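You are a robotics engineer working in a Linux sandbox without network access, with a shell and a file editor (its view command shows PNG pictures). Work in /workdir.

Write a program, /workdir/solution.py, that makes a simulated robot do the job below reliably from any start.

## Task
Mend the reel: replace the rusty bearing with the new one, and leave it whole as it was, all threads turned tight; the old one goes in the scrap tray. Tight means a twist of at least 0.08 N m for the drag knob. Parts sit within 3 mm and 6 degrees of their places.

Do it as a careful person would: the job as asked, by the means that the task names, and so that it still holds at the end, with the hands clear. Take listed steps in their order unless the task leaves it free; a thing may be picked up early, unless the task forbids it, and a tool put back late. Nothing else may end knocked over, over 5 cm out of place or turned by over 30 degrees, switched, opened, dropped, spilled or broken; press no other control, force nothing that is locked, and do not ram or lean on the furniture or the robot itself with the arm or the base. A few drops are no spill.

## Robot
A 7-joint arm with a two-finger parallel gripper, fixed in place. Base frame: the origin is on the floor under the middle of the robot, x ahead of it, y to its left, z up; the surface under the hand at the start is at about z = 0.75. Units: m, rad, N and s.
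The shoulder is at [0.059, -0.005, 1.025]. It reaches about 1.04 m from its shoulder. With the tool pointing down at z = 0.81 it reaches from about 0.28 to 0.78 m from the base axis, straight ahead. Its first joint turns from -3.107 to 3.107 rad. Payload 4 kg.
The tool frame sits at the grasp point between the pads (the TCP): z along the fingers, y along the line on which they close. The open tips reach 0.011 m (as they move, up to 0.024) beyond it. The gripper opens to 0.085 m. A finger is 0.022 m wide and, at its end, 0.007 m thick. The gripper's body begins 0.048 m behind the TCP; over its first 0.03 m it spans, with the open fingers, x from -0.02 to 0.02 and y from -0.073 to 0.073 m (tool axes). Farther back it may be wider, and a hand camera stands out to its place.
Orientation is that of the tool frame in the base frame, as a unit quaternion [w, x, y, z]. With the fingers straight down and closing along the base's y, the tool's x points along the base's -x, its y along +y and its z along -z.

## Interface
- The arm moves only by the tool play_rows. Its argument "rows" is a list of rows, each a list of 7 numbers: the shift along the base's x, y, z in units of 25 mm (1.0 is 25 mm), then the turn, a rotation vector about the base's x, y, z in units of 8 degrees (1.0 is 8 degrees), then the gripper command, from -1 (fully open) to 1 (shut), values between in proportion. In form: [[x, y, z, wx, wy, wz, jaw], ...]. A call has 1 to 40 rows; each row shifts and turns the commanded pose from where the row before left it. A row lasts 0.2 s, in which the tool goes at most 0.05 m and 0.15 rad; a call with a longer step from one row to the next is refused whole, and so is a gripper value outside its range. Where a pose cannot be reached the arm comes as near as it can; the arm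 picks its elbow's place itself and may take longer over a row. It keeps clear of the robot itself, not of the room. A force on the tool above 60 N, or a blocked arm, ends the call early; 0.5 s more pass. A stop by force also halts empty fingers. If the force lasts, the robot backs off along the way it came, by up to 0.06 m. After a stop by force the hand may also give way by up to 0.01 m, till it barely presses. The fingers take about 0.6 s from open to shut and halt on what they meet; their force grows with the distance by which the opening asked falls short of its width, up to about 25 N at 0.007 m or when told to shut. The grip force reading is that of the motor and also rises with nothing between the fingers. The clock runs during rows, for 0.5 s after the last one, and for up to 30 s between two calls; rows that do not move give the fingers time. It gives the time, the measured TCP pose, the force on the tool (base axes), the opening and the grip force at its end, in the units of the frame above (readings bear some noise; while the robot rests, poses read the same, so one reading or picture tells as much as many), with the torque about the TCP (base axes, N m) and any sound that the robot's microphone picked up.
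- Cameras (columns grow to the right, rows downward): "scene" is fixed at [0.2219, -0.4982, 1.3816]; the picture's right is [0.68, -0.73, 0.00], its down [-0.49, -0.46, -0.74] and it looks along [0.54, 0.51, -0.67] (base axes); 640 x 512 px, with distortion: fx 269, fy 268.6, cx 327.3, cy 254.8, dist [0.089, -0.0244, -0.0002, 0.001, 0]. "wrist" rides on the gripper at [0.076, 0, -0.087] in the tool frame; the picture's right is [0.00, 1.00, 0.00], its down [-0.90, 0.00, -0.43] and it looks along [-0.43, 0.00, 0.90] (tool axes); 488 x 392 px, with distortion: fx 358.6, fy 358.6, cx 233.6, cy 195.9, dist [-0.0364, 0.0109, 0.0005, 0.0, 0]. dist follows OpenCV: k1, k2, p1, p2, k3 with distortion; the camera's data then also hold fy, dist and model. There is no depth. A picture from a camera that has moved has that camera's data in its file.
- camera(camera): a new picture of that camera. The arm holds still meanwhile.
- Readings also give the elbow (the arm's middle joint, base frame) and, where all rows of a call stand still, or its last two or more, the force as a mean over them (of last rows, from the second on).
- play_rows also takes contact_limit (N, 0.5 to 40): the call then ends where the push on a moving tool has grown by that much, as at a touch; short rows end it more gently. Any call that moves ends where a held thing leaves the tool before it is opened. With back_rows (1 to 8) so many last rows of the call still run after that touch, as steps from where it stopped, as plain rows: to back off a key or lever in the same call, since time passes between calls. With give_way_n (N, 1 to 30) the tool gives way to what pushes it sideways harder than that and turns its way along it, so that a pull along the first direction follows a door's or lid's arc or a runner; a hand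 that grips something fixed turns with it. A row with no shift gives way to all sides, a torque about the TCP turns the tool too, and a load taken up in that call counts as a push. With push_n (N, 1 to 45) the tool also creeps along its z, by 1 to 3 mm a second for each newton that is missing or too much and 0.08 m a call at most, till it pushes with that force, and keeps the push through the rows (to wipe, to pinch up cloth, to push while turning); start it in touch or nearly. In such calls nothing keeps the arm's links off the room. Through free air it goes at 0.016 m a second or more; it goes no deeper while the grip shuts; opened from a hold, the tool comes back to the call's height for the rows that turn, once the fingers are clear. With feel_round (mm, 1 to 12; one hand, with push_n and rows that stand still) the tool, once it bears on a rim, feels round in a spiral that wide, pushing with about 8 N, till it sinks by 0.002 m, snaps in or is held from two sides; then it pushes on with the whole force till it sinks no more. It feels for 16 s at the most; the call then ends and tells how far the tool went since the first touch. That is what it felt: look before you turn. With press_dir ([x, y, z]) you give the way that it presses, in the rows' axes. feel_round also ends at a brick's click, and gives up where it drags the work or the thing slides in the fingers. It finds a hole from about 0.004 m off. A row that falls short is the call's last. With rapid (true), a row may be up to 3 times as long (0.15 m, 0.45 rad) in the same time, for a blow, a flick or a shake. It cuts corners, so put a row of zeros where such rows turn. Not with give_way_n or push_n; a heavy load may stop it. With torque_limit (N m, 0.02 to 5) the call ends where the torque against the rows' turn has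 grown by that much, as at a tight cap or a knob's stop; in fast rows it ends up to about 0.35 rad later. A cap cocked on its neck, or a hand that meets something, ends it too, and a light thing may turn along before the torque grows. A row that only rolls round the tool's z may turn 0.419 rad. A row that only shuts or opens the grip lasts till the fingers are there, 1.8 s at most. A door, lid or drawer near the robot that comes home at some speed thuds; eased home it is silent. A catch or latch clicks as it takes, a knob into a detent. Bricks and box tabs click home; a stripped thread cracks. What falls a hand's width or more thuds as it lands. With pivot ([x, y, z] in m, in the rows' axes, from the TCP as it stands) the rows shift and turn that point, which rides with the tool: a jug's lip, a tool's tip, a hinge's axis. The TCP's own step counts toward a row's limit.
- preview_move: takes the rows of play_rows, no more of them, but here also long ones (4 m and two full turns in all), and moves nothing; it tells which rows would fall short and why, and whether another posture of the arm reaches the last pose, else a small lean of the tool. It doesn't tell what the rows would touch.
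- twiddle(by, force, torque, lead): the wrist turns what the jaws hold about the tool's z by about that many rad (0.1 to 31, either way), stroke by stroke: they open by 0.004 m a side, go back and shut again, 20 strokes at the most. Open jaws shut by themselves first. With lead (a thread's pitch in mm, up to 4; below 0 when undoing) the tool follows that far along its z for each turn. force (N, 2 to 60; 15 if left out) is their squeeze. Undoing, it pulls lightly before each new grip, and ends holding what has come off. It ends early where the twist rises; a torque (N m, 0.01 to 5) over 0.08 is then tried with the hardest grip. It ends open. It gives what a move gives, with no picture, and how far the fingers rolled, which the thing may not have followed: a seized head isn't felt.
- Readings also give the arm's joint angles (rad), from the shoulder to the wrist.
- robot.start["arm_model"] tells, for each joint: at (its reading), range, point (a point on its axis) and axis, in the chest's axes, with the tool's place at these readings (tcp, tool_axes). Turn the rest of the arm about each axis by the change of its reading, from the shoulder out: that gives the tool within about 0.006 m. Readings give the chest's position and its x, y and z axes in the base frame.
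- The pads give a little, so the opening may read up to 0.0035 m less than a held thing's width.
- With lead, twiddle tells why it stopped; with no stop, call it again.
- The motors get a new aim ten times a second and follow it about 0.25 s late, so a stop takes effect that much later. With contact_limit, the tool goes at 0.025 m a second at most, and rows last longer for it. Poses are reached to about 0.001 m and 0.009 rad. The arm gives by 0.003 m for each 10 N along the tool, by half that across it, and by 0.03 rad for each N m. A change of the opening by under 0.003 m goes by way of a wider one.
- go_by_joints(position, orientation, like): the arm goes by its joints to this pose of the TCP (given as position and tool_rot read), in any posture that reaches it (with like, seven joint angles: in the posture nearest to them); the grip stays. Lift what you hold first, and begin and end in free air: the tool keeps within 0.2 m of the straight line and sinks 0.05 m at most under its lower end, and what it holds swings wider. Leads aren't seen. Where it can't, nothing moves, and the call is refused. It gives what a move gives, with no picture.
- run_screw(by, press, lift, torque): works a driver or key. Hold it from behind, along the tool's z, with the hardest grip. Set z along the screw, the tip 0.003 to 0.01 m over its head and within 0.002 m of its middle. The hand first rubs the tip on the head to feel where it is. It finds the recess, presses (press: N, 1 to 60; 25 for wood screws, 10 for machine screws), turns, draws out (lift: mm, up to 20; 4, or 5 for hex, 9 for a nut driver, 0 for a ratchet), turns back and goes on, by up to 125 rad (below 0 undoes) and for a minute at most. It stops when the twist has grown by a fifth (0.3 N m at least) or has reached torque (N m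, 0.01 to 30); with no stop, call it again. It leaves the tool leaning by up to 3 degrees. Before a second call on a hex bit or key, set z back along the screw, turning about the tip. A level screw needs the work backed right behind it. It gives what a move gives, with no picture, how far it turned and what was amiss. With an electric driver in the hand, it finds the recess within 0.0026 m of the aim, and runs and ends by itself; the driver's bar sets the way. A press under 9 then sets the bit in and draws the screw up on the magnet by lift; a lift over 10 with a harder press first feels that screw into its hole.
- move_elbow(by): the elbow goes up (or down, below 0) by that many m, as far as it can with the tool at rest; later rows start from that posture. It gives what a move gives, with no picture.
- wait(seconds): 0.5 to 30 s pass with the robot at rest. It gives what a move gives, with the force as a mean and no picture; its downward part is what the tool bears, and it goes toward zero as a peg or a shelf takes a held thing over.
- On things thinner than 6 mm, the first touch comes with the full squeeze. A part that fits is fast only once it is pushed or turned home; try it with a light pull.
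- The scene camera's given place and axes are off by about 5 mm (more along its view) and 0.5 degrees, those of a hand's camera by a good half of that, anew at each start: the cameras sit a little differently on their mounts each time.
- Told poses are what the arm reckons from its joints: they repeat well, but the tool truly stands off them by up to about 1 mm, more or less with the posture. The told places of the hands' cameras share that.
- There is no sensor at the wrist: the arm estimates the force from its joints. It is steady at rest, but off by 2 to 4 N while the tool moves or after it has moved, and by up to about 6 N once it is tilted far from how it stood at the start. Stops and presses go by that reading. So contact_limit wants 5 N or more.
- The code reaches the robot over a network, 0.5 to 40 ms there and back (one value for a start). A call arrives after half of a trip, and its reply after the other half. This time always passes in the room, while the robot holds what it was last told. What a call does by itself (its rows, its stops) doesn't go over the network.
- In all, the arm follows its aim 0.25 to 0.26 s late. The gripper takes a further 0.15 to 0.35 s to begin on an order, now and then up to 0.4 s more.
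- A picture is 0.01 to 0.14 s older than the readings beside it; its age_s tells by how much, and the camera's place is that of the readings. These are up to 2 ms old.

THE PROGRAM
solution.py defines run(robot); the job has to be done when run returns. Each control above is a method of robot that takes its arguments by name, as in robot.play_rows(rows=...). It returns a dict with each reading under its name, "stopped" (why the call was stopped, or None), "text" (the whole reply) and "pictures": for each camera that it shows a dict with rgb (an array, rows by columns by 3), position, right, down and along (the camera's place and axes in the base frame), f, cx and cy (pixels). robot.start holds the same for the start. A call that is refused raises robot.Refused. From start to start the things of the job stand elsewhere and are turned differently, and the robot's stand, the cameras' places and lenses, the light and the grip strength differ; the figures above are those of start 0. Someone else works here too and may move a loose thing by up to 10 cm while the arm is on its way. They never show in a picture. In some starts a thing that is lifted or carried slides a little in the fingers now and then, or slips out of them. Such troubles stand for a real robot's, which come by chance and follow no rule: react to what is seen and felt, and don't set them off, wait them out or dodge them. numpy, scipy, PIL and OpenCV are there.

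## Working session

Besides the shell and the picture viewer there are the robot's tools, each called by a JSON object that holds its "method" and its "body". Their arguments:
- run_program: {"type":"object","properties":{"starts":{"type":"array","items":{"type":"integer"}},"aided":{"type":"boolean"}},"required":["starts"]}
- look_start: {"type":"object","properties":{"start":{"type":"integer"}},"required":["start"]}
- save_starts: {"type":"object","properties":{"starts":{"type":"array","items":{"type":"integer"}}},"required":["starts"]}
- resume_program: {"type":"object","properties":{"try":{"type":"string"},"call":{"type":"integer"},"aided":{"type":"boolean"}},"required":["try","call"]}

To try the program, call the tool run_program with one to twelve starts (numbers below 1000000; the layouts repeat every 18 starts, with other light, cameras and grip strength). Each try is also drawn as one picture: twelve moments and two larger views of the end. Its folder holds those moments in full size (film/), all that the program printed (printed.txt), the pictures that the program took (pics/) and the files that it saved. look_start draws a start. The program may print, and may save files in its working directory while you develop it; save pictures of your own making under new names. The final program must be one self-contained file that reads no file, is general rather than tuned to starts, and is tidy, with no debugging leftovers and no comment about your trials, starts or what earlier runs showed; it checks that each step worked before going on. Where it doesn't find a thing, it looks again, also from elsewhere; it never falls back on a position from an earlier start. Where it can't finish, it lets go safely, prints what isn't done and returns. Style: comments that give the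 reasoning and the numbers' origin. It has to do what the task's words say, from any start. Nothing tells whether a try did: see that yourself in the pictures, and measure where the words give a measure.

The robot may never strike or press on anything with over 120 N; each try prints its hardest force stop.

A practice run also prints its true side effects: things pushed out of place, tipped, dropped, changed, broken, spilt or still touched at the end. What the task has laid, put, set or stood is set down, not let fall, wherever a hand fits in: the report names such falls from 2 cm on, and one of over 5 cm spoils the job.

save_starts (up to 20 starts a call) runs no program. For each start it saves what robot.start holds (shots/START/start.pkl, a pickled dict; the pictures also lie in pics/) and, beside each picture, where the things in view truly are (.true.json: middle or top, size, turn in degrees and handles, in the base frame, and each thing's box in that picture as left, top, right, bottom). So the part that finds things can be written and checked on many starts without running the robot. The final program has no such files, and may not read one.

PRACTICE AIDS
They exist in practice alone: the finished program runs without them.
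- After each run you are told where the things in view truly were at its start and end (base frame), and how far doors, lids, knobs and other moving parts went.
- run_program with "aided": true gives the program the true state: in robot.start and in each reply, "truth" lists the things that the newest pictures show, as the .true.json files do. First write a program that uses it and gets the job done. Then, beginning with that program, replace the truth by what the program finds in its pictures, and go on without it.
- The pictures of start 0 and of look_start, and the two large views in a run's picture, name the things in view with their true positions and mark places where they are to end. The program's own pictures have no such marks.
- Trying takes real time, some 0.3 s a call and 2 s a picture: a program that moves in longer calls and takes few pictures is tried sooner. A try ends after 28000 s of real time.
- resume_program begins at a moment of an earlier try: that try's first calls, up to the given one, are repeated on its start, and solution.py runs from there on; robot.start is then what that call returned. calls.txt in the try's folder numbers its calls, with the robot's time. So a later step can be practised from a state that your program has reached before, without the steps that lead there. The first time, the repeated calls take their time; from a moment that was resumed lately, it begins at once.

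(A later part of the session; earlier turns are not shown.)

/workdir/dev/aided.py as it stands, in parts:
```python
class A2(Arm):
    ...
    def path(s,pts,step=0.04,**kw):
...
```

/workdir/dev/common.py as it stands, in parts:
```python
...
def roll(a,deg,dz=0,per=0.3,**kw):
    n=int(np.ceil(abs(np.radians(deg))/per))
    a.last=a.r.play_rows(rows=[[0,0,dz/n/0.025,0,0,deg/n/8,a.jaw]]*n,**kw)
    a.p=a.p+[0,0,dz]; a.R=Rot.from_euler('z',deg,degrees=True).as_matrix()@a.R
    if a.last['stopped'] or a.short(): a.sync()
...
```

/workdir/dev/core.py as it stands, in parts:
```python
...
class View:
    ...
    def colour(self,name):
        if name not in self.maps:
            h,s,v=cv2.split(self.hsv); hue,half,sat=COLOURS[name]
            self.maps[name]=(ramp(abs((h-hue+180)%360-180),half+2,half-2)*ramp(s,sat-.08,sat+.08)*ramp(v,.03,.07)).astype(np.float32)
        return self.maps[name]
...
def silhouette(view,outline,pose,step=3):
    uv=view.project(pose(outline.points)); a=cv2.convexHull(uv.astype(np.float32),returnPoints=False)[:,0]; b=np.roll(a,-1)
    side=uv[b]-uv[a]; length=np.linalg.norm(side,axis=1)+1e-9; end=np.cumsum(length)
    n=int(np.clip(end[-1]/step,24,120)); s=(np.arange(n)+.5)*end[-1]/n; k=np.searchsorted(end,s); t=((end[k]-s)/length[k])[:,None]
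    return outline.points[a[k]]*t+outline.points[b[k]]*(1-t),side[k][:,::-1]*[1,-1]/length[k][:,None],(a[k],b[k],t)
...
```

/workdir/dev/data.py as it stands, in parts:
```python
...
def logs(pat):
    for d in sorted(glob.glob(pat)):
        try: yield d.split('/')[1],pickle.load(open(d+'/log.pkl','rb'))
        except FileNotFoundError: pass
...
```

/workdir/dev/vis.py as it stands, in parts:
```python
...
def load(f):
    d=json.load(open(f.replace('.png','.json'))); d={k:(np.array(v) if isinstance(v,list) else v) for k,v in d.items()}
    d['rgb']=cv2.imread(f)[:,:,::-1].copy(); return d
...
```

```bash
cd /workdir
grep -hE "^(undo|off|at knob|do )" runs/012_start*/printed.txt | cut -c1-150; python3 -c "
import pickle,numpy as np
for s in (0,3,7,12,17):
    d=pickle.load(open(f'shots/{s}/start.pkl','rb')); print(d['chest position'],d['position'],d['joint angles'],np.round(d['arm_model']['range'],2)[:,1], np.round(d['arm_model']['point'][1],3))
print(d.keys(), d['pictures']['wrist'].keys())
"; ls runs/013_start0 runs/013_start0/pics | head -30; head -c 1200 runs/013_start0/calls.txt
```

```text
at knob    t=14.7 p=[0.5746, -0.3691, 0.9538] yaw=90.2 F=[-0.7, -0.9, 0.5] T=[0.2, 0.06, -0.09] o=0.048 g=0.0
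undo 0     t=19.2 p=[0.5748, -0.3708, 0.9543] yaw=-89.6 F=[1.2, -2.9, -0.9] T=[-0.01, 0.06, 0.02] o=0.01 g=27.3
undo 1     t=28.0 p=[0.5748, -0.3702, 0.9542] yaw=-89.8 F=[-0.6, -2.7, -5.0] T=[0.03, 0.14, -0.06] o=0.01 g=28.3
undo 10    t=105.1 p=[0.5749, -0.3705, 0.9587] yaw=-89.7 F=[-0.1, -3.4, -3.2] T=[0.16, 0.17, -0.09] o=0.01 g=27.6
off? 11    t=113.6 p=[0.5747, -0.3701, 0.9619] yaw=-89.8 F=[-0.4, -1.2, -0.3] T=[0.23, 0.05, -0.05] o=0.01 g=28.0
do 0       t=249.7 p=[0.5748, -0.3702, 0.9674] yaw=-78.1 F=[-1.1, -0.2, 0.5] T=[0.05, 0.29, -0.01] o=0.01 g=28.2 mean force: [-0.47, -0.2, 0.8]
do 2       t=260.0 p=[0.5767, -0.3687, 0.9692] yaw=165.8 F=[-1.0, -0.1, 0.7] T=[0.24, 0.03, -0.05] o=0.0 g=22.4 stopped in row 6: the held thing left 
do 4       t=269.7 p=[0.5757, -0.3696, 0.9691] yaw=160.8 F=[0.3, -1.2, -0.9] T=[0.22, 0.22, 0.04] o=0.0 g=23.0 stopped in row 2: the held thing left t
do 8       t=296.8 p=[0.5748, -0.3708, 0.9683] yaw=81.2 F=[-0.7, -1.8, 1.2] T=[0.12, 0.24, -0.07] o=0.0 g=20.0 stopped in row 5: the held thing left t
do 9       t=300.3 p=[0.5751, -0.3705, 0.9684] yaw=-58.2 F=[0.8, -0.6, 0.8] T=[0.06, 0.22, 0.01] o=0.0 g=20.2 out of reach, approached as far as the a
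do 10      t=301.7 p=[0.5752, -0.3704, 0.9684] yaw=-58.7 F=[-0.3, -0.2, 0.7] T=[0.08, -0.02, -0.06] o=0.0 g=20.2 out of reach, approached as far as th
at knob    t=14.0 p=[0.4752, -0.2702, 0.9529] yaw=90.0 F=[1.2, 0.3, 0.3] T=[-0.09, 0.2, -0.02] o=0.0481 g=0.1
undo 0     t=17.7 p=[0.4749, -0.2698, 0.9538] yaw=-89.7 F=[1.2, 3.9, -6.8] T=[-0.46, 0.05, 0.01] o=0.0099 g=31.9
undo 1     t=26.1 p=[0.4751, -0.2706, 0.9546] yaw=-90.0 F=[-1.2, 2.8, -3.6] T=[-0.2, -0.07, -0.02] o=0.0099 g=32.0
undo 10    t=97.6 p=[0.4752, -0.2711, 0.9592] yaw=-90.2 F=[2.3, -0.6, -4.0] T=[-0.43, 0.21, 0.03] o=0.0099 g=31.8
off? 11    t=105.7 p=[0.476, -0.2699, 0.9627] yaw=-90.2 F=[1.0, -0.1, 1.7] T=[-0.21, 0.27, 0.01] o=0.0099 g=31.9
do 0       t=217.2 p=[0.4747, -0.2693, 0.9575] yaw=-78.0 F=[2.8, 0.1, 0.2] T=[-0.08, 0.31, 0.02] o=0.0099 g=31.9 mean force: [1.44, 0.22, 0.45]
do 10      t=289.1 p=[0.474, -0.269, 0.9519] yaw=-77.8 F=[0.0, 0.8, 1.8] T=[-0.31, 0.01, -0.14] o=0.0099 g=31.7 mean force: [0.16, 0.69, 1.67]
at knob    t=16.1 p=[0.6243, -0.3699, 0.9534] yaw=90.0 F=[1.1, 1.7, -0.1] T=[-0.19, 0.16, 0.02] o=0.048 g=0.0
undo 0     t=20.7 p=[0.6249, -0.3701, 0.9528] yaw=-89.8 F=[-0.6, 4.0, -4.7] T=[-0.4, 0.01, 0.01] o=0.0099 g=39.0
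undo 1     t=30.0 p=[0.6249, -0.3697, 0.9531] yaw=-89.6 F=[0.0, 4.3, -2.6] T=[-0.16, 0.07, 0.07] o=0.0099 g=39.0
undo 10    t=113.1 p=[0.6249, -0.3704, 0.9586] yaw=-89.6 F=[0.2, 0.6, -3.4] T=[-0.08, 0.0, -0.09] o=0.0099 g=38.7
off? 11    t=122.0 p=[0.6247, -0.3707, 0.9617] yaw=-89.9 F=[2.4, 2.3, 0.4] T=[-0.32, 0.33, -0.06] o=0.0099 g=38.9
[0.0002, -0.0001, 1.0248] [0.4308, 0.161, 1.1151] [-0.138, 0.295, -0.761, 1.374, 0.202, 1.552, 2.536] [3.05 2.2  3.05 2.53 3.05 2.04 3.05] [ 0.059 -0.005  0.   ]
[0.0001, 0.0001, 1.0249] [0.3541, -0.1272, 1.1821] [-0.237, 0.017, 0.182, 1.405, -0.003, 1.719, -2.723] [3.05 2.2  3.05 2.53 3.05 2.04 3.05] [ 0.059 -0.005  0.   ]
[0.0, -0.0001, 1.0249] [0.417, -0.1931, 1.1216] [-0.124, 0.227, 0.497, 1.379, -0.106, 1.564, -2.531] [3.05 2.2  3.05 2.53 3.05 2.04 3.05] [ 0.059 -0.005  0.   ]
[0.0, -0.0002, 1.0247] [0.3766, -0.0182, 1.1863] [1.916, -0.543, 1.157, 1.422, 0.527, 1.908, 2.512] [3.05 2.2  3.05 2.53 3.05 2.04 3.05] [0.065 0.002 0.   ]
[-0.0, 0.0001, 1.0247] [0.3703, 0.0701, 1.1944] [2.07, -0.382, 1.29, 1.391, 0.382, 1.84, 2.449] [3.05 2.2  3.05 2.53 3.05 2.04 3.05] [0.065 0.003 0.   ]
dict_keys(['stopped', 'text', 'time_s', 'position', 'tool_rot', 'contact_force', 'wrist_torque', 'opening', 'finger_force', 'joint angles', 'elbow', 'chest position', 'chest axes', 'pictures', 'arm_model']) dict_keys(['position', 'right', 'down', 'along', 'f', 'cx', 'cy', 'fy', 'dist', 'model', 'age_s', 'rgb'])
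runs/013_start0:
calls.txt
film
film.png
log.pkl
pics
printed.txt
solution.py

runs/013_start0/pics:
000_scene.json
000_scene.png
000_wrist.json
000_wrist.png
003_wrist.json
003_wrist.png
006_wrist.json
006_wrist.png
009_wrist.json
009_wrist.png
011_wrist.json
011_wrist.png
013_wrist.json
013_wrist.png
016_wrist.json
016_wrist.png
020_wrist.json
020_wrist.png
023_wrist.json
023_wrist.png
1 15.4 s go_by_joints
2 15.5 s camera
3 17.8 s play_rows
4 19.3 s play_rows
5 19.4 s camera
6 21.1 s play_rows
7 21.1 s camera
8 23.2 s play_rows
9 23.3 s camera
10 25.4 s play_rows
11 25.5 s camera
12 26.8 s play_rows
13 26.9 s camera
14 27.6 s play_rows
15 29.0 s play_rows
16 30.3 s play_rows
17 30.4 s camera
18 31.9 s play_rows
19 32.0 s camera
20 32.9 s play_rows
21 37.3 s play_rows
22 37.3 s camera
```

```bash
cd /workdir; cat > src/a_things.py <<'EOF'
"""Mend the reel: swap its rusty bearing for the new one and put it together again.

The drag knob and the spool are taken off and stood on the mat, the old bearing is
set down in the tray, and the new bearing, the spool and the knob go on the shaft.
Things are found by fitting their outlines to colour edges in the hand camera's
pictures. Each is looked at afresh just before it is gripped and again in the hand,
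because it may have been moved or may have slid.

Lengths are in m and angles in degrees unless a comment says otherwise.
"""
from collections import namedtuple
from dataclasses import dataclass

import cv2
import numpy as np
from scipy.ndimage import maximum_filter
from scipy.spatial.transform import Rotation


class Failed(Exception):
    """The job cannot go on."""


class Slipped(Exception):
    """The part is not, or no longer, properly in the hand."""


# ---------------------------------------------------------------- geometry

def turn(axis, degrees):
    return Rotation.from_euler(axis, degrees, degrees=True).as_matrix()


def nearest(angle, to, period):
    """The angle, give or take whole periods, that lies nearest to another."""
    return angle + period * round((to - angle) / period)


class Pose:
    """A frame: origin p and axes R. Calling it maps its points into the outer frame."""

    def __init__(self, p, R=np.eye(3)):
        self.p, self.R = np.array(p, float), R

    def __call__(self, points):
        return points @ self.R.T + self.p

    def __matmul__(self, inner):
        return Pose(self(inner.p), self.R @ inner.R)

    def inverse(self):
        return Pose(-self.p @ self.R, self.R.T)

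    def nudged(self, by):
        """Shifted by by[:3] and turned by the rotation vector by[3:] (rad), in its own axes."""
        return self @ Pose(by[:3], Rotation.from_rotvec(by[3:]).as_matrix())

    @property
    def yaw(self):
        return np.degrees(np.arctan2(self.R[1, 0], self.R[0, 0]))

    @property
    def tilt(self):
        return np.degrees(np.arccos(np.clip(self.R[2, 2], -1, 1)))


def lathe(*profile, sides=60):
    """Points on circles about z, one circle for each (radius, height) in mm."""
    t = np.arange(sides) * 2 * np.pi / sides
    return np.vstack([np.c_[r * np.cos(t), r * np.sin(t), np.full(sides, z)]
                      for r, z in profile]) / 1000


def block(xs, ys, *profile):
    """Points of a box whose corners, centred at xs and ys, are rounded by the profile (mm)."""
    return np.vstack([lathe(*profile, sides=16) + [x / 1000, y / 1000, 0] for x in xs for y in ys])


def posts(*rows):
    """Upright cylinders (x, y, radius, top), given in mm."""
    return np.array(rows) / 1000


# ---------------------------------------------------------------- the things

# The table's height is the task's; all other sizes are measured on the things themselves.
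TABLE = 0.750
MAT = TABLE + 0.010
MAT_HALF = np.array([0.180, 0.110])
TRAY_FLOOR = 0.004      # above the tray's foot
REEL_BASE = 0.012       # top of the reel's green base, above its foot
PEG = 0.008             # how high the peg holds the new bearing over the mat
SHAFT_TIP = 0.164       # above the reel's foot
PITCH = 0.001           # of the knob's thread

# A convex cloud of points, and the colour that lies just inside or just outside its silhouette.
Outline = namedtuple("Outline", "points colour inside")


@dataclass(frozen=True, eq=False)
class Thing:
    """Something to be found. Its frame stands on its underside, with z along its axis."""
    name: str
    outlines: tuple     # the first is the one it is searched by
    bulk: np.ndarray    # posts that enclose it, for keeping the hand clear
    period: int         # it looks the same again after this turn; 0 if it is round


@dataclass(frozen=True, eq=False)
class Part(Thing):
    """Something that goes on the shaft."""
    seat: float         # its underside above the reel's foot, when it is in place
    grip: float         # the TCP above its underside, when it is held
    width: float        # the opening that holds it
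    clear: float        # the opening with which the fingers pass it


# The reel's origin is under the shaft, and its x points to the stub of rod.
REEL = Thing(
    "reel", (Outline(block((-44, 75), (-70, 70), (0, 0), (0, 11.6)), "green", True),),
    posts((0, 0, 4, 164), (0, 0, 30, 109), (0, 36, 9, 140), (0, -36, 9, 140),   # shaft, rotor
          (55, 0, 14, 112), (-35, 63, 16, 65), (-12, 42, 14, 60),               # rod, crank
          *[(x, y, 23, 12) for x in (-26, 15, 57) for y in (-52, -17, 17, 52)]), 360)
COLLAR = Outline(lathe((7, 110), (7, 116)), "gold", True)   # shows when the shaft is bare
TRAY = Thing(
    "tray", (Outline(block((-30.2, 30.2), (-23.1, 23.1), (8, 0), (8.7, 16)), "red", True),),
    posts(*[(x, y, 4, 16) for x in range(-36, 37, 8) for y in (-29, 29)],
          *[(x, y, 4, 16) for x in (-37, 37) for y in range(-24, 25, 8)]), 180)

# The knob's x runs along its wing. The finger tips reach 24.5 mm past the TCP, so they
# hold the upper 11 mm of the wing and stay 2 mm over the cone.
KNOB = Part(
    "drag knob",
    (Outline(block((-14.2, 14.2), (-2.3, 2.3), (2.8, 13), (2.8, 23.2), (2, 25.2), (0, 26)),
             "red", True),),
    posts((0, 0, 18, 26)), 180, seat=0.154, grip=0.0395, width=0.010, clear=0.048)
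CONE = Outline(lathe((18, 0), (15, 11)), "gold", False)     # shows against the spool
# The spool is held by its flange, 18 mm up the pads.
SPOOL = Part(
    "spool",
    (Outline(lathe((28, 45), (28, 47.5)), "gold", True), Outline(lathe((5, 48)), "gold", False)),
    posts((0, 0, 29, 48)), 0, seat=0.106, grip=0.046, width=0.053, clear=0.075)
# A bearing is held as deep as the rotor under it allows: the tips end 4 mm below it.
BEARING = dict(bulk=posts((0, 0, 11, 7)), period=0, seat=0.116, grip=0.0205, width=0.021, clear=0.040)
NEW = Part("new bearing", (Outline(lathe((9.15, 7)), "seal", True),
                           Outline(lathe((6, 7)), "seal", False)), **BEARING)
OLD = Part("old bearing", (Outline(lathe((11, 0), (11, 7)), "rust", True),
                           Outline(lathe((4.2, 7)), "rust", False)), **BEARING)

EOF
cat > src/b_vision.py <<'EOF'

# ---------------------------------------------------------------- seeing

# Hue, half the width of the hue window, and least saturation. Hue hardly changes with
# the light, while brightness does. The table's wood, at a hue of 24 to 27, is in none.
COLOURS = {"red": (0, 9, 0.45), "rust": (13, 7, 0.45), "gold": (41, 11, 0.5),
           "green": (148, 25, 0.25), "blue": (219, 18, 0.25)}
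# How far the hand camera may sit off its told place (m, then rad, in its own axes).
MOUNT_DOUBT = np.array([0.002, 0.002, 0.004, 0.004, 0.004, 0.004])
# How far a fit may shift and turn a thing (m, then rad, in the thing's own axes).
LEVEL = np.array([0.01, 0.01, 0, 0, 0, 0.2])
ANY_HEIGHT = LEVEL + [0, 0, 0.01, 0, 0, 0]
IN_HAND = np.array([0.0007, 0.0003, 0.005, 0, 0, 0])    # things slide along the fingers

Fit = namedtuple("Fit", "pose support mount")


def ramp(value, low, high):
    return np.clip((value - low) / (high - low), 0, 1)


def sample(image, uv):
    uv = uv.astype(np.float32)
    return cv2.remap(image, uv[..., 0], uv[..., 1], cv2.INTER_LINEAR)


class View:
    """A picture with its camera; for the hand camera, also where the fingers were."""

    def __init__(self, picture, mount=None, tool=None, opening=0.0):
        axes = np.array([picture["right"], picture["down"], picture["along"]]).T
        self.camera = Pose(picture["position"], axes).nudged(np.zeros(6) if mount is None else mount)
        self.doubt = MOUNT_DOUBT * (mount is None)
        self.focal = np.array([picture["f"], picture.get("fy", picture["f"])])
        self.middle = np.array([picture["cx"], picture["cy"]])
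        self.dist = picture.get("dist", np.zeros(5))
        self.tool, self.opening = tool, opening
        self.rgb = cv2.GaussianBlur(picture["rgb"].astype(np.float32) / 255, (0, 0), 0.6)
        self.size = np.array(self.rgb.shape[1::-1])
        hue, sat, val = cv2.split(cv2.cvtColor(self.rgb, cv2.COLOR_RGB2HSV))
        self.colour = {name: ramp(abs((hue - mid + 180) % 360 - 180), half + 2, half - 2)
                       * ramp(sat, least - 0.08, least + 0.08) * ramp(val, 0.03, 0.07)
                       for name, (mid, half, least) in COLOURS.items()}
        # The bearing's seal has the mat's hue, but is either purer or much stronger.
        blue, chroma = self.colour["blue"], sat * val
        mat = float(np.median(chroma[blue >= min(0.5, blue.max())])) + 1e-3
        self.colour["seal"] = blue * np.maximum(ramp(sat, 0.55, 0.7), ramp(chroma / mat, 1.4, 1.9))
        self.colour["pale"] = ramp(sat, 0.3, 0.2) * ramp(val, 0.3, 0.4)

    def project(self, points, camera=None):
        q = (camera or self.camera).inverse()(points)
        x, y = (q[:, :2] / np.maximum(q[:, 2:], 1e-3)).T
        k1, k2, p1, p2, k3 = self.dist
        r2 = np.minimum(x * x + y * y, 2.5)     # past the corners the polynomial would fold back
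        gain = 1 + r2 * (k1 + r2 * (k2 + r2 * k3))
        return np.c_[x * gain + 2 * p1 * x * y + p2 * (r2 + 2 * x * x),
                     y * gain + 2 * p2 * x * y + p1 * (r2 + 2 * y * y)] * self.focal + self.middle

    def shows(self, points):
        """Which points lie in the picture and not behind a finger."""
        uv = self.project(points)
        shown = (uv > 2).all(1) & (uv < self.size - 3).all(1)
        if self.tool:
            eye, q = self.tool.inverse()(self.camera.p), self.tool.inverse()(points)
            for x in (0.012, 0, -0.012):    # where each ray crosses the fingers' 22 mm width
                share = np.clip((eye[0] - x) / np.maximum(eye[0] - q[:, 0], 1e-6), 0, 1)
                cross = eye + share[:, None] * (q - eye)
                shown &= ~((abs(cross[:, 0]) < 0.0125) & (cross[:, 2] < finger_reach(self.opening))
                           & (abs(cross[:, 1]) > self.opening / 2 - 0.001))
        return shown

    def plan(self, colour, centre, span, cell, z):
        """A colour as seen from straight above in the plane at z, and the cells' places."""
        steps = np.arange(-span, span, cell)
        xy = np.stack(np.meshgrid(centre[0] + steps, centre[1] + steps), axis=-1)
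        points = np.c_[xy.reshape(-1, 2), np.full(len(steps) ** 2, z)]
        seen = sample(self.colour[colour], self.project(points).reshape(xy.shape))
        return seen * self.shows(points).reshape(seen.shape), xy


def edges(view, camera, outline, pose, reach):
    """Match an outline's silhouette to colour edges up to reach pixels across it.

    Gives the matched points (in the thing's frame), the silhouette's outward normals
    there, the edges' pixels, and how many of the points tried could have been seen.
    """
    uv = view.project(pose(outline.points), camera)
    a = cv2.convexHull(uv.astype(np.float32), returnPoints=False)[:, 0]
    b = np.roll(a, -1)
    length = np.linalg.norm(uv[b] - uv[a], axis=1) + 1e-9
    end = np.cumsum(length)
    count = int(np.clip(end[-1] / 3, 24, 120))
    along = (np.arange(count) + 0.5) * end[-1] / count
    k = np.searchsorted(end, along)
    share = ((end[k] - along) / length[k])[:, None]
    points = outline.points[a[k]] * share + outline.points[b[k]] * (1 - share)
    normal = (uv[b] - uv[a])[k, ::-1] * [1, -1] / length[k, None]
    uv = view.project(pose(points), camera)

    # The colour class tells which edge is meant; the plain gradient places it.
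    across = np.arange(-reach - 3, reach + 3.1, 0.5)
    lines = uv[:, None] + normal[:, None] * across[:, None]
    rgb, member = sample(view.rgb, lines), sample(view.colour[outline.colour], lines)
    gradient = np.linalg.norm(rgb[:, 5:-3] - rgb[:, 3:-5], axis=2)
    drop = (member[:, :-8] - member[:, 8:]) * (1 if outline.inside else -1)
    across = across[4:-4]
    peak = np.argmax(gradient * np.maximum(drop, 0) * np.exp(-0.5 * (across / reach) ** 2), axis=1)
    weight = (abs(across - across[peak, None]) < 1.1) * gradient ** 2 + 1e-12
    target = uv + normal * (weight @ across / weight.sum(1))[:, None]
    shown = view.shows(pose(points))
    found = shown & (drop[np.arange(count), peak] > 0.5)
    return points[found], normal[found], target[found], max(shown.sum(), count / 2)


def fit(views, outlines, pose, spread):
    """Move a thing, and the camera if its mount is in doubt, till outlines and edges agree.

    The support is the share of the outlines that ends within 1.5 pixels of an edge.
    """
    scale = np.r_[spread, views[0].doubt]
    basis = np.diag(scale)[scale > 0]
    x = np.zeros(len(basis))        # the unknowns, in units of their spread

    def placed(x):
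        change = x @ basis
        return pose.nudged(change[:6]), [view.camera.nudged(change[6:]) for view in views]

    def misses(x):
        moved, cameras = placed(x)
        return [((view.project(moved(points), camera) - target) * normal).sum(1)
                for view, camera, row in zip(views, cameras, matches)
                for points, normal, target, _ in row]

    for reach in (14, 8, 5, 3, 2):
        moved, cameras = placed(x)
        matches = [[edges(view, camera, outline, moved, reach) for outline in outlines]
                   for view, camera in zip(views, cameras)]
        miss = np.concatenate(misses(x))
        slope = np.array([np.concatenate(misses(x + step)) - miss
                          for step in 1e-3 * np.eye(len(x))]).T / 1e-3
        step = np.zeros(len(x))
        for _ in range(8):
            # Cauchy weights shed false edges; some six neighbours err alike and count as one.
            weighted = slope.T / ((reach / 4) ** 2 + (miss + slope @ step) ** 2) / 6
            step = -np.linalg.solve(weighted @ slope + np.eye(len(x)), weighted @ miss + x)
        x = x + step
    tried = [match[3] for row in matches for match in row]
    support = np.mean([(abs(miss) < 1.5).sum() / count for miss, count in zip(misses(x), tried)])
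    return Fit(placed(x)[0], support, (x @ basis)[6:])


def candidates(view, thing, centre, span):
    """The likeliest upright poses: where the thing's colour fills its top and stops at its edge."""
    outline = thing.outlines[0]
    cell = np.ptp(outline.points[:, :2], axis=0).max() / 22
    seen, xy = view.plan(outline.colour, centre, span, cell, MAT + outline.points[:, 2].max())
    yaws = np.arange(0, max(thing.period, 1), 10)
    scores = []
    for yaw in yaws:
        corners = (outline.points @ turn("z", yaw).T)[:, :2] / cell + 22
        top = np.zeros((45, 45), np.float32)
        cv2.fillConvexPoly(top, cv2.convexHull(np.round(corners * 16).astype(np.int32)), 1, shift=4)
        band = cv2.dilate(top, np.ones((7, 7))) - top
        scores.append(cv2.filter2D(seen, -1, top / top.sum() - band / band.sum()))
    scores = np.array(scores)
    peaks = np.argwhere((scores == maximum_filter(scores, (3, 9, 9), mode="wrap")) & (scores > 0.15))
    peaks = sorted(peaks, key=lambda peak: -scores[tuple(peak)])[:6]
    return [Pose([*xy[row, column], MAT], turn("z", yaws[k])) for k, row, column in peaks]

EOF
cat > src/c_hand.py <<'EOF'

def finger_reach(opening):
    return np.interp(opening, (0.025, 0.055, 0.085), (0.0245, 0.0195, 0.011))
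EOF
cat > dev/build.sh <<'EOF'
cat /workdir/src/*.py > /workdir/dev/main.py
EOF
cat > dev/t1.py <<'EOF'
import sys,time; sys.path.insert(0,'dev')
from main import *; from data import *
def view(l,mount=None):
    q=l['now']['tool_rot']; return View(l['pic'],mount,Pose(l['now']['position'],Rotation.from_quat([*q[1:],q[0]]).as_matrix()),l['now']['opening'])
def lift(o,z): return o._replace(points=o.points+[0,0,z])
WHOLE=(REEL.outlines[0],lift(SPOOL.outlines[0],SPOOL.seat),lift(CONE,KNOB.seat))
f=lambda v: ' '.join('%5.1f'%x for x in v)
if __name__=='__main__':
  for s in range(18):
    d=pickle.load(open(f'shots/{s}/start.pkl','rb')); v=View(d['pictures']['scene']); t=time.process_time()
    c=candidates(v,REEL,(0.4,0),0.8)
    import json; k=[t for t in json.load(open(f'shots/{s}/pics/000_scene.true.json')) if t['name']=='drag knob'][0]['centre']
    print(s,'%.2fs'%(time.process_time()-t),[(np.round((p.p[:2]-k[:2])*1000).astype(int).tolist(),int(p.yaw)) for p in c[:4]])
  M={}
  for n,L in logs('runs/01[23]*'):
    k=np.array(T(L[0],'drag knob')['centre']); v=view(L[0]); t=time.process_time()
    F=[fit([v],WHOLE,p,LEVEL) for p in candidates(v,REEL,k+[.03,.02,0],0.3)]; b=max(F,key=lambda f:f.support)
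    c=fit([view(l) for l in L if l['tag']=='calib'],WHOLE,b.pose,LEVEL); M[n]=c
    print(n,'%.1fs'%(time.process_time()-t),np.round([x.support for x in F],2),f((b.pose.p-k)[:2]*1000),'|',f((c.pose.p-k)[:2]*1000),'%.2f %.2f'%(c.pose.yaw,c.support),f(c.mount*1000))
  pickle.dump({n:(c.mount,c.pose.p,c.pose.R) for n,c in M.items()},open('dev/mounts.pkl','wb'))
EOF
sh dev/build.sh; python3 dev/t1.py
```

```text
Traceback (most recent call last):
  File "/workdir/dev/t1.py", line 12, in <module>
    import json; k=[t for t in json.load(open(f'shots/{s}/pics/000_scene.true.json')) if t['name']=='drag knob'][0]['centre']
                                                                                         ~^^^^^^^^
TypeError: string indices must be integers, not 'str'
```

```bash
cd /workdir; sed -i "s/json.load(open(f'shots\/{s}\/pics\/000_scene.true.json'))/json.load(open(f'shots\/{s}\/pics\/000_scene.true.json'))['things']/" dev/t1.py; python3 dev/t1.py
```

```text
0 0.31s [([6, 5], 0), ([38, 5], 180), ([19, 5], -109), ([6, -27], 70)]
1 0.51s [([5, 3], 0), ([37, 3], 180), ([11, -29], 70), ([30, 3], -100)]
2 0.42s [([-10, 5], 0), ([22, 5], 180), ([3, 5], 109), ([-3, 30], -69)]
3 0.48s [([-2, 9], 0), ([30, 9], 180), ([17, 9], -109), ([4, -16], 70)]
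4 0.46s [([-9, 3], 0), ([23, 3], 180), ([-2, 35], -80), ([4, 3], 109)]
5 0.40s [([6, -10], 0), ([38, -10], 180), ([31, -10], -100), ([25, -42], 80)]
6 0.34s [([-8, 2], 0), ([-1, 2], 0), ([24, 2], 180), ([30, 2], 180)]
7 0.35s [([-9, 11], 0), ([23, 11], 180), ([-2, -15], 70), ([4, 17], -109)]
8 0.34s [([-8, 22], 0), ([24, 22], 180), ([5, 22], 109), ([-1, 47], -80)]
9 0.35s [([-6, -8], 9), ([26, -2], 180), ([32, -2], 180), ([20, -2], -109)]
10 0.34s [([0, -3], 0), ([6, -3], 0), ([31, -3], 180), ([38, -3], 180)]
11 0.34s [([0, 11], 0), ([32, 11], 180), ([13, 11], 109), ([0, 36], -69)]
12 0.34s [([6, 3], 0), ([38, 3], 180), ([19, -4], -109), ([12, -35], 70)]
13 0.34s [([0, -4], 0), ([31, -4], 180), ([19, -10], -109), ([6, -35], 70)]
14 0.35s [([0, 10], 0), ([31, 10], 180), ([12, -9], 89), ([19, -9], 89)]
15 0.33s [([-7, 5], 0), ([25, 5], 180), ([6, 36], -80), ([6, 11], 109)]
16 0.33s [([4, -15], 0), ([36, -15], 180), ([10, 16], -80), ([17, 16], -100)]
17 0.34s [([0, -3], 0), ([31, -3], 180), ([6, -35], 70), ([19, 4], -100)]
012_start1 0.4s [0.6  0.6  0.22 0.22 0.08 0.12]  -4.4  -0.5 |  -1.0   0.3 0.29 0.70   0.9   3.3  -4.3  -0.9  -1.9  -1.2
012_start2 0.6s [0.61 0.23 0.19 0.14 0.47 0.19]   1.5  -0.2 |   0.2   0.7 0.04 0.71  -0.3   0.6   4.2   0.9  -0.4  -0.2
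012_start5 0.6s [0.71 0.74 0.23 0.23 0.08 0.18]  -5.4  -2.7 |  -0.2  -0.7 0.01 0.74   0.1   5.0  -1.3  -0.8   0.9   0.5
013_start0 0.4s [0.66 0.67 0.66 0.67 0.21 0.21]   2.4  -4.1 |  -0.4   0.2 0.15 0.71   2.1  -0.4  -4.2   4.5   2.7   1.0
013_start11 0.4s [0.69 0.24 0.07 0.1  0.06]   0.1  -0.4 |   0.6  -0.0 0.16 0.73  -1.0   0.6   3.1  -1.2  -4.1  -1.7
013_start12 0.6s [0.7  0.23 0.08 0.1  0.04 0.49]   2.5  -1.0 |  -0.4  -0.5 0.61 0.71  -0.1  -1.1   1.0   6.7  -0.5  -0.4
013_start3 0.6s [0.71 0.71 0.71 0.71 0.21 0.21]   1.5   1.5 |   0.7   1.0 0.59 0.72  -1.3  -0.1  -6.7   2.1  -1.2   0.2
013_start4 0.6s [0.62 0.62 0.62 0.62 0.21 0.21]   0.6   2.5 |  -0.6   0.3 0.54 0.71  -3.7  -0.2  -4.9   0.6   4.1   3.4
013_start6 0.4s [0.65 0.65 0.24 0.24 0.1  0.09]  -5.2   0.5 |   0.2  -0.7 -0.17 0.68  -2.5   2.9   2.0  -1.5  -0.7   0.6
013_start7 0.4s [0.66 0.67 0.22 0.22 0.08 0.09]  -0.7  -2.5 |  -0.0   0.3 -0.02 0.72   1.3  -0.0  -0.3  -0.9   2.9   0.9
013_start9 0.4s [0.68 0.68 0.68 0.68 0.22 0.22]   1.4  -3.5 |  -0.1   0.3 0.09 0.73   1.6   0.3  -6.9   3.5   2.5   0.8
```

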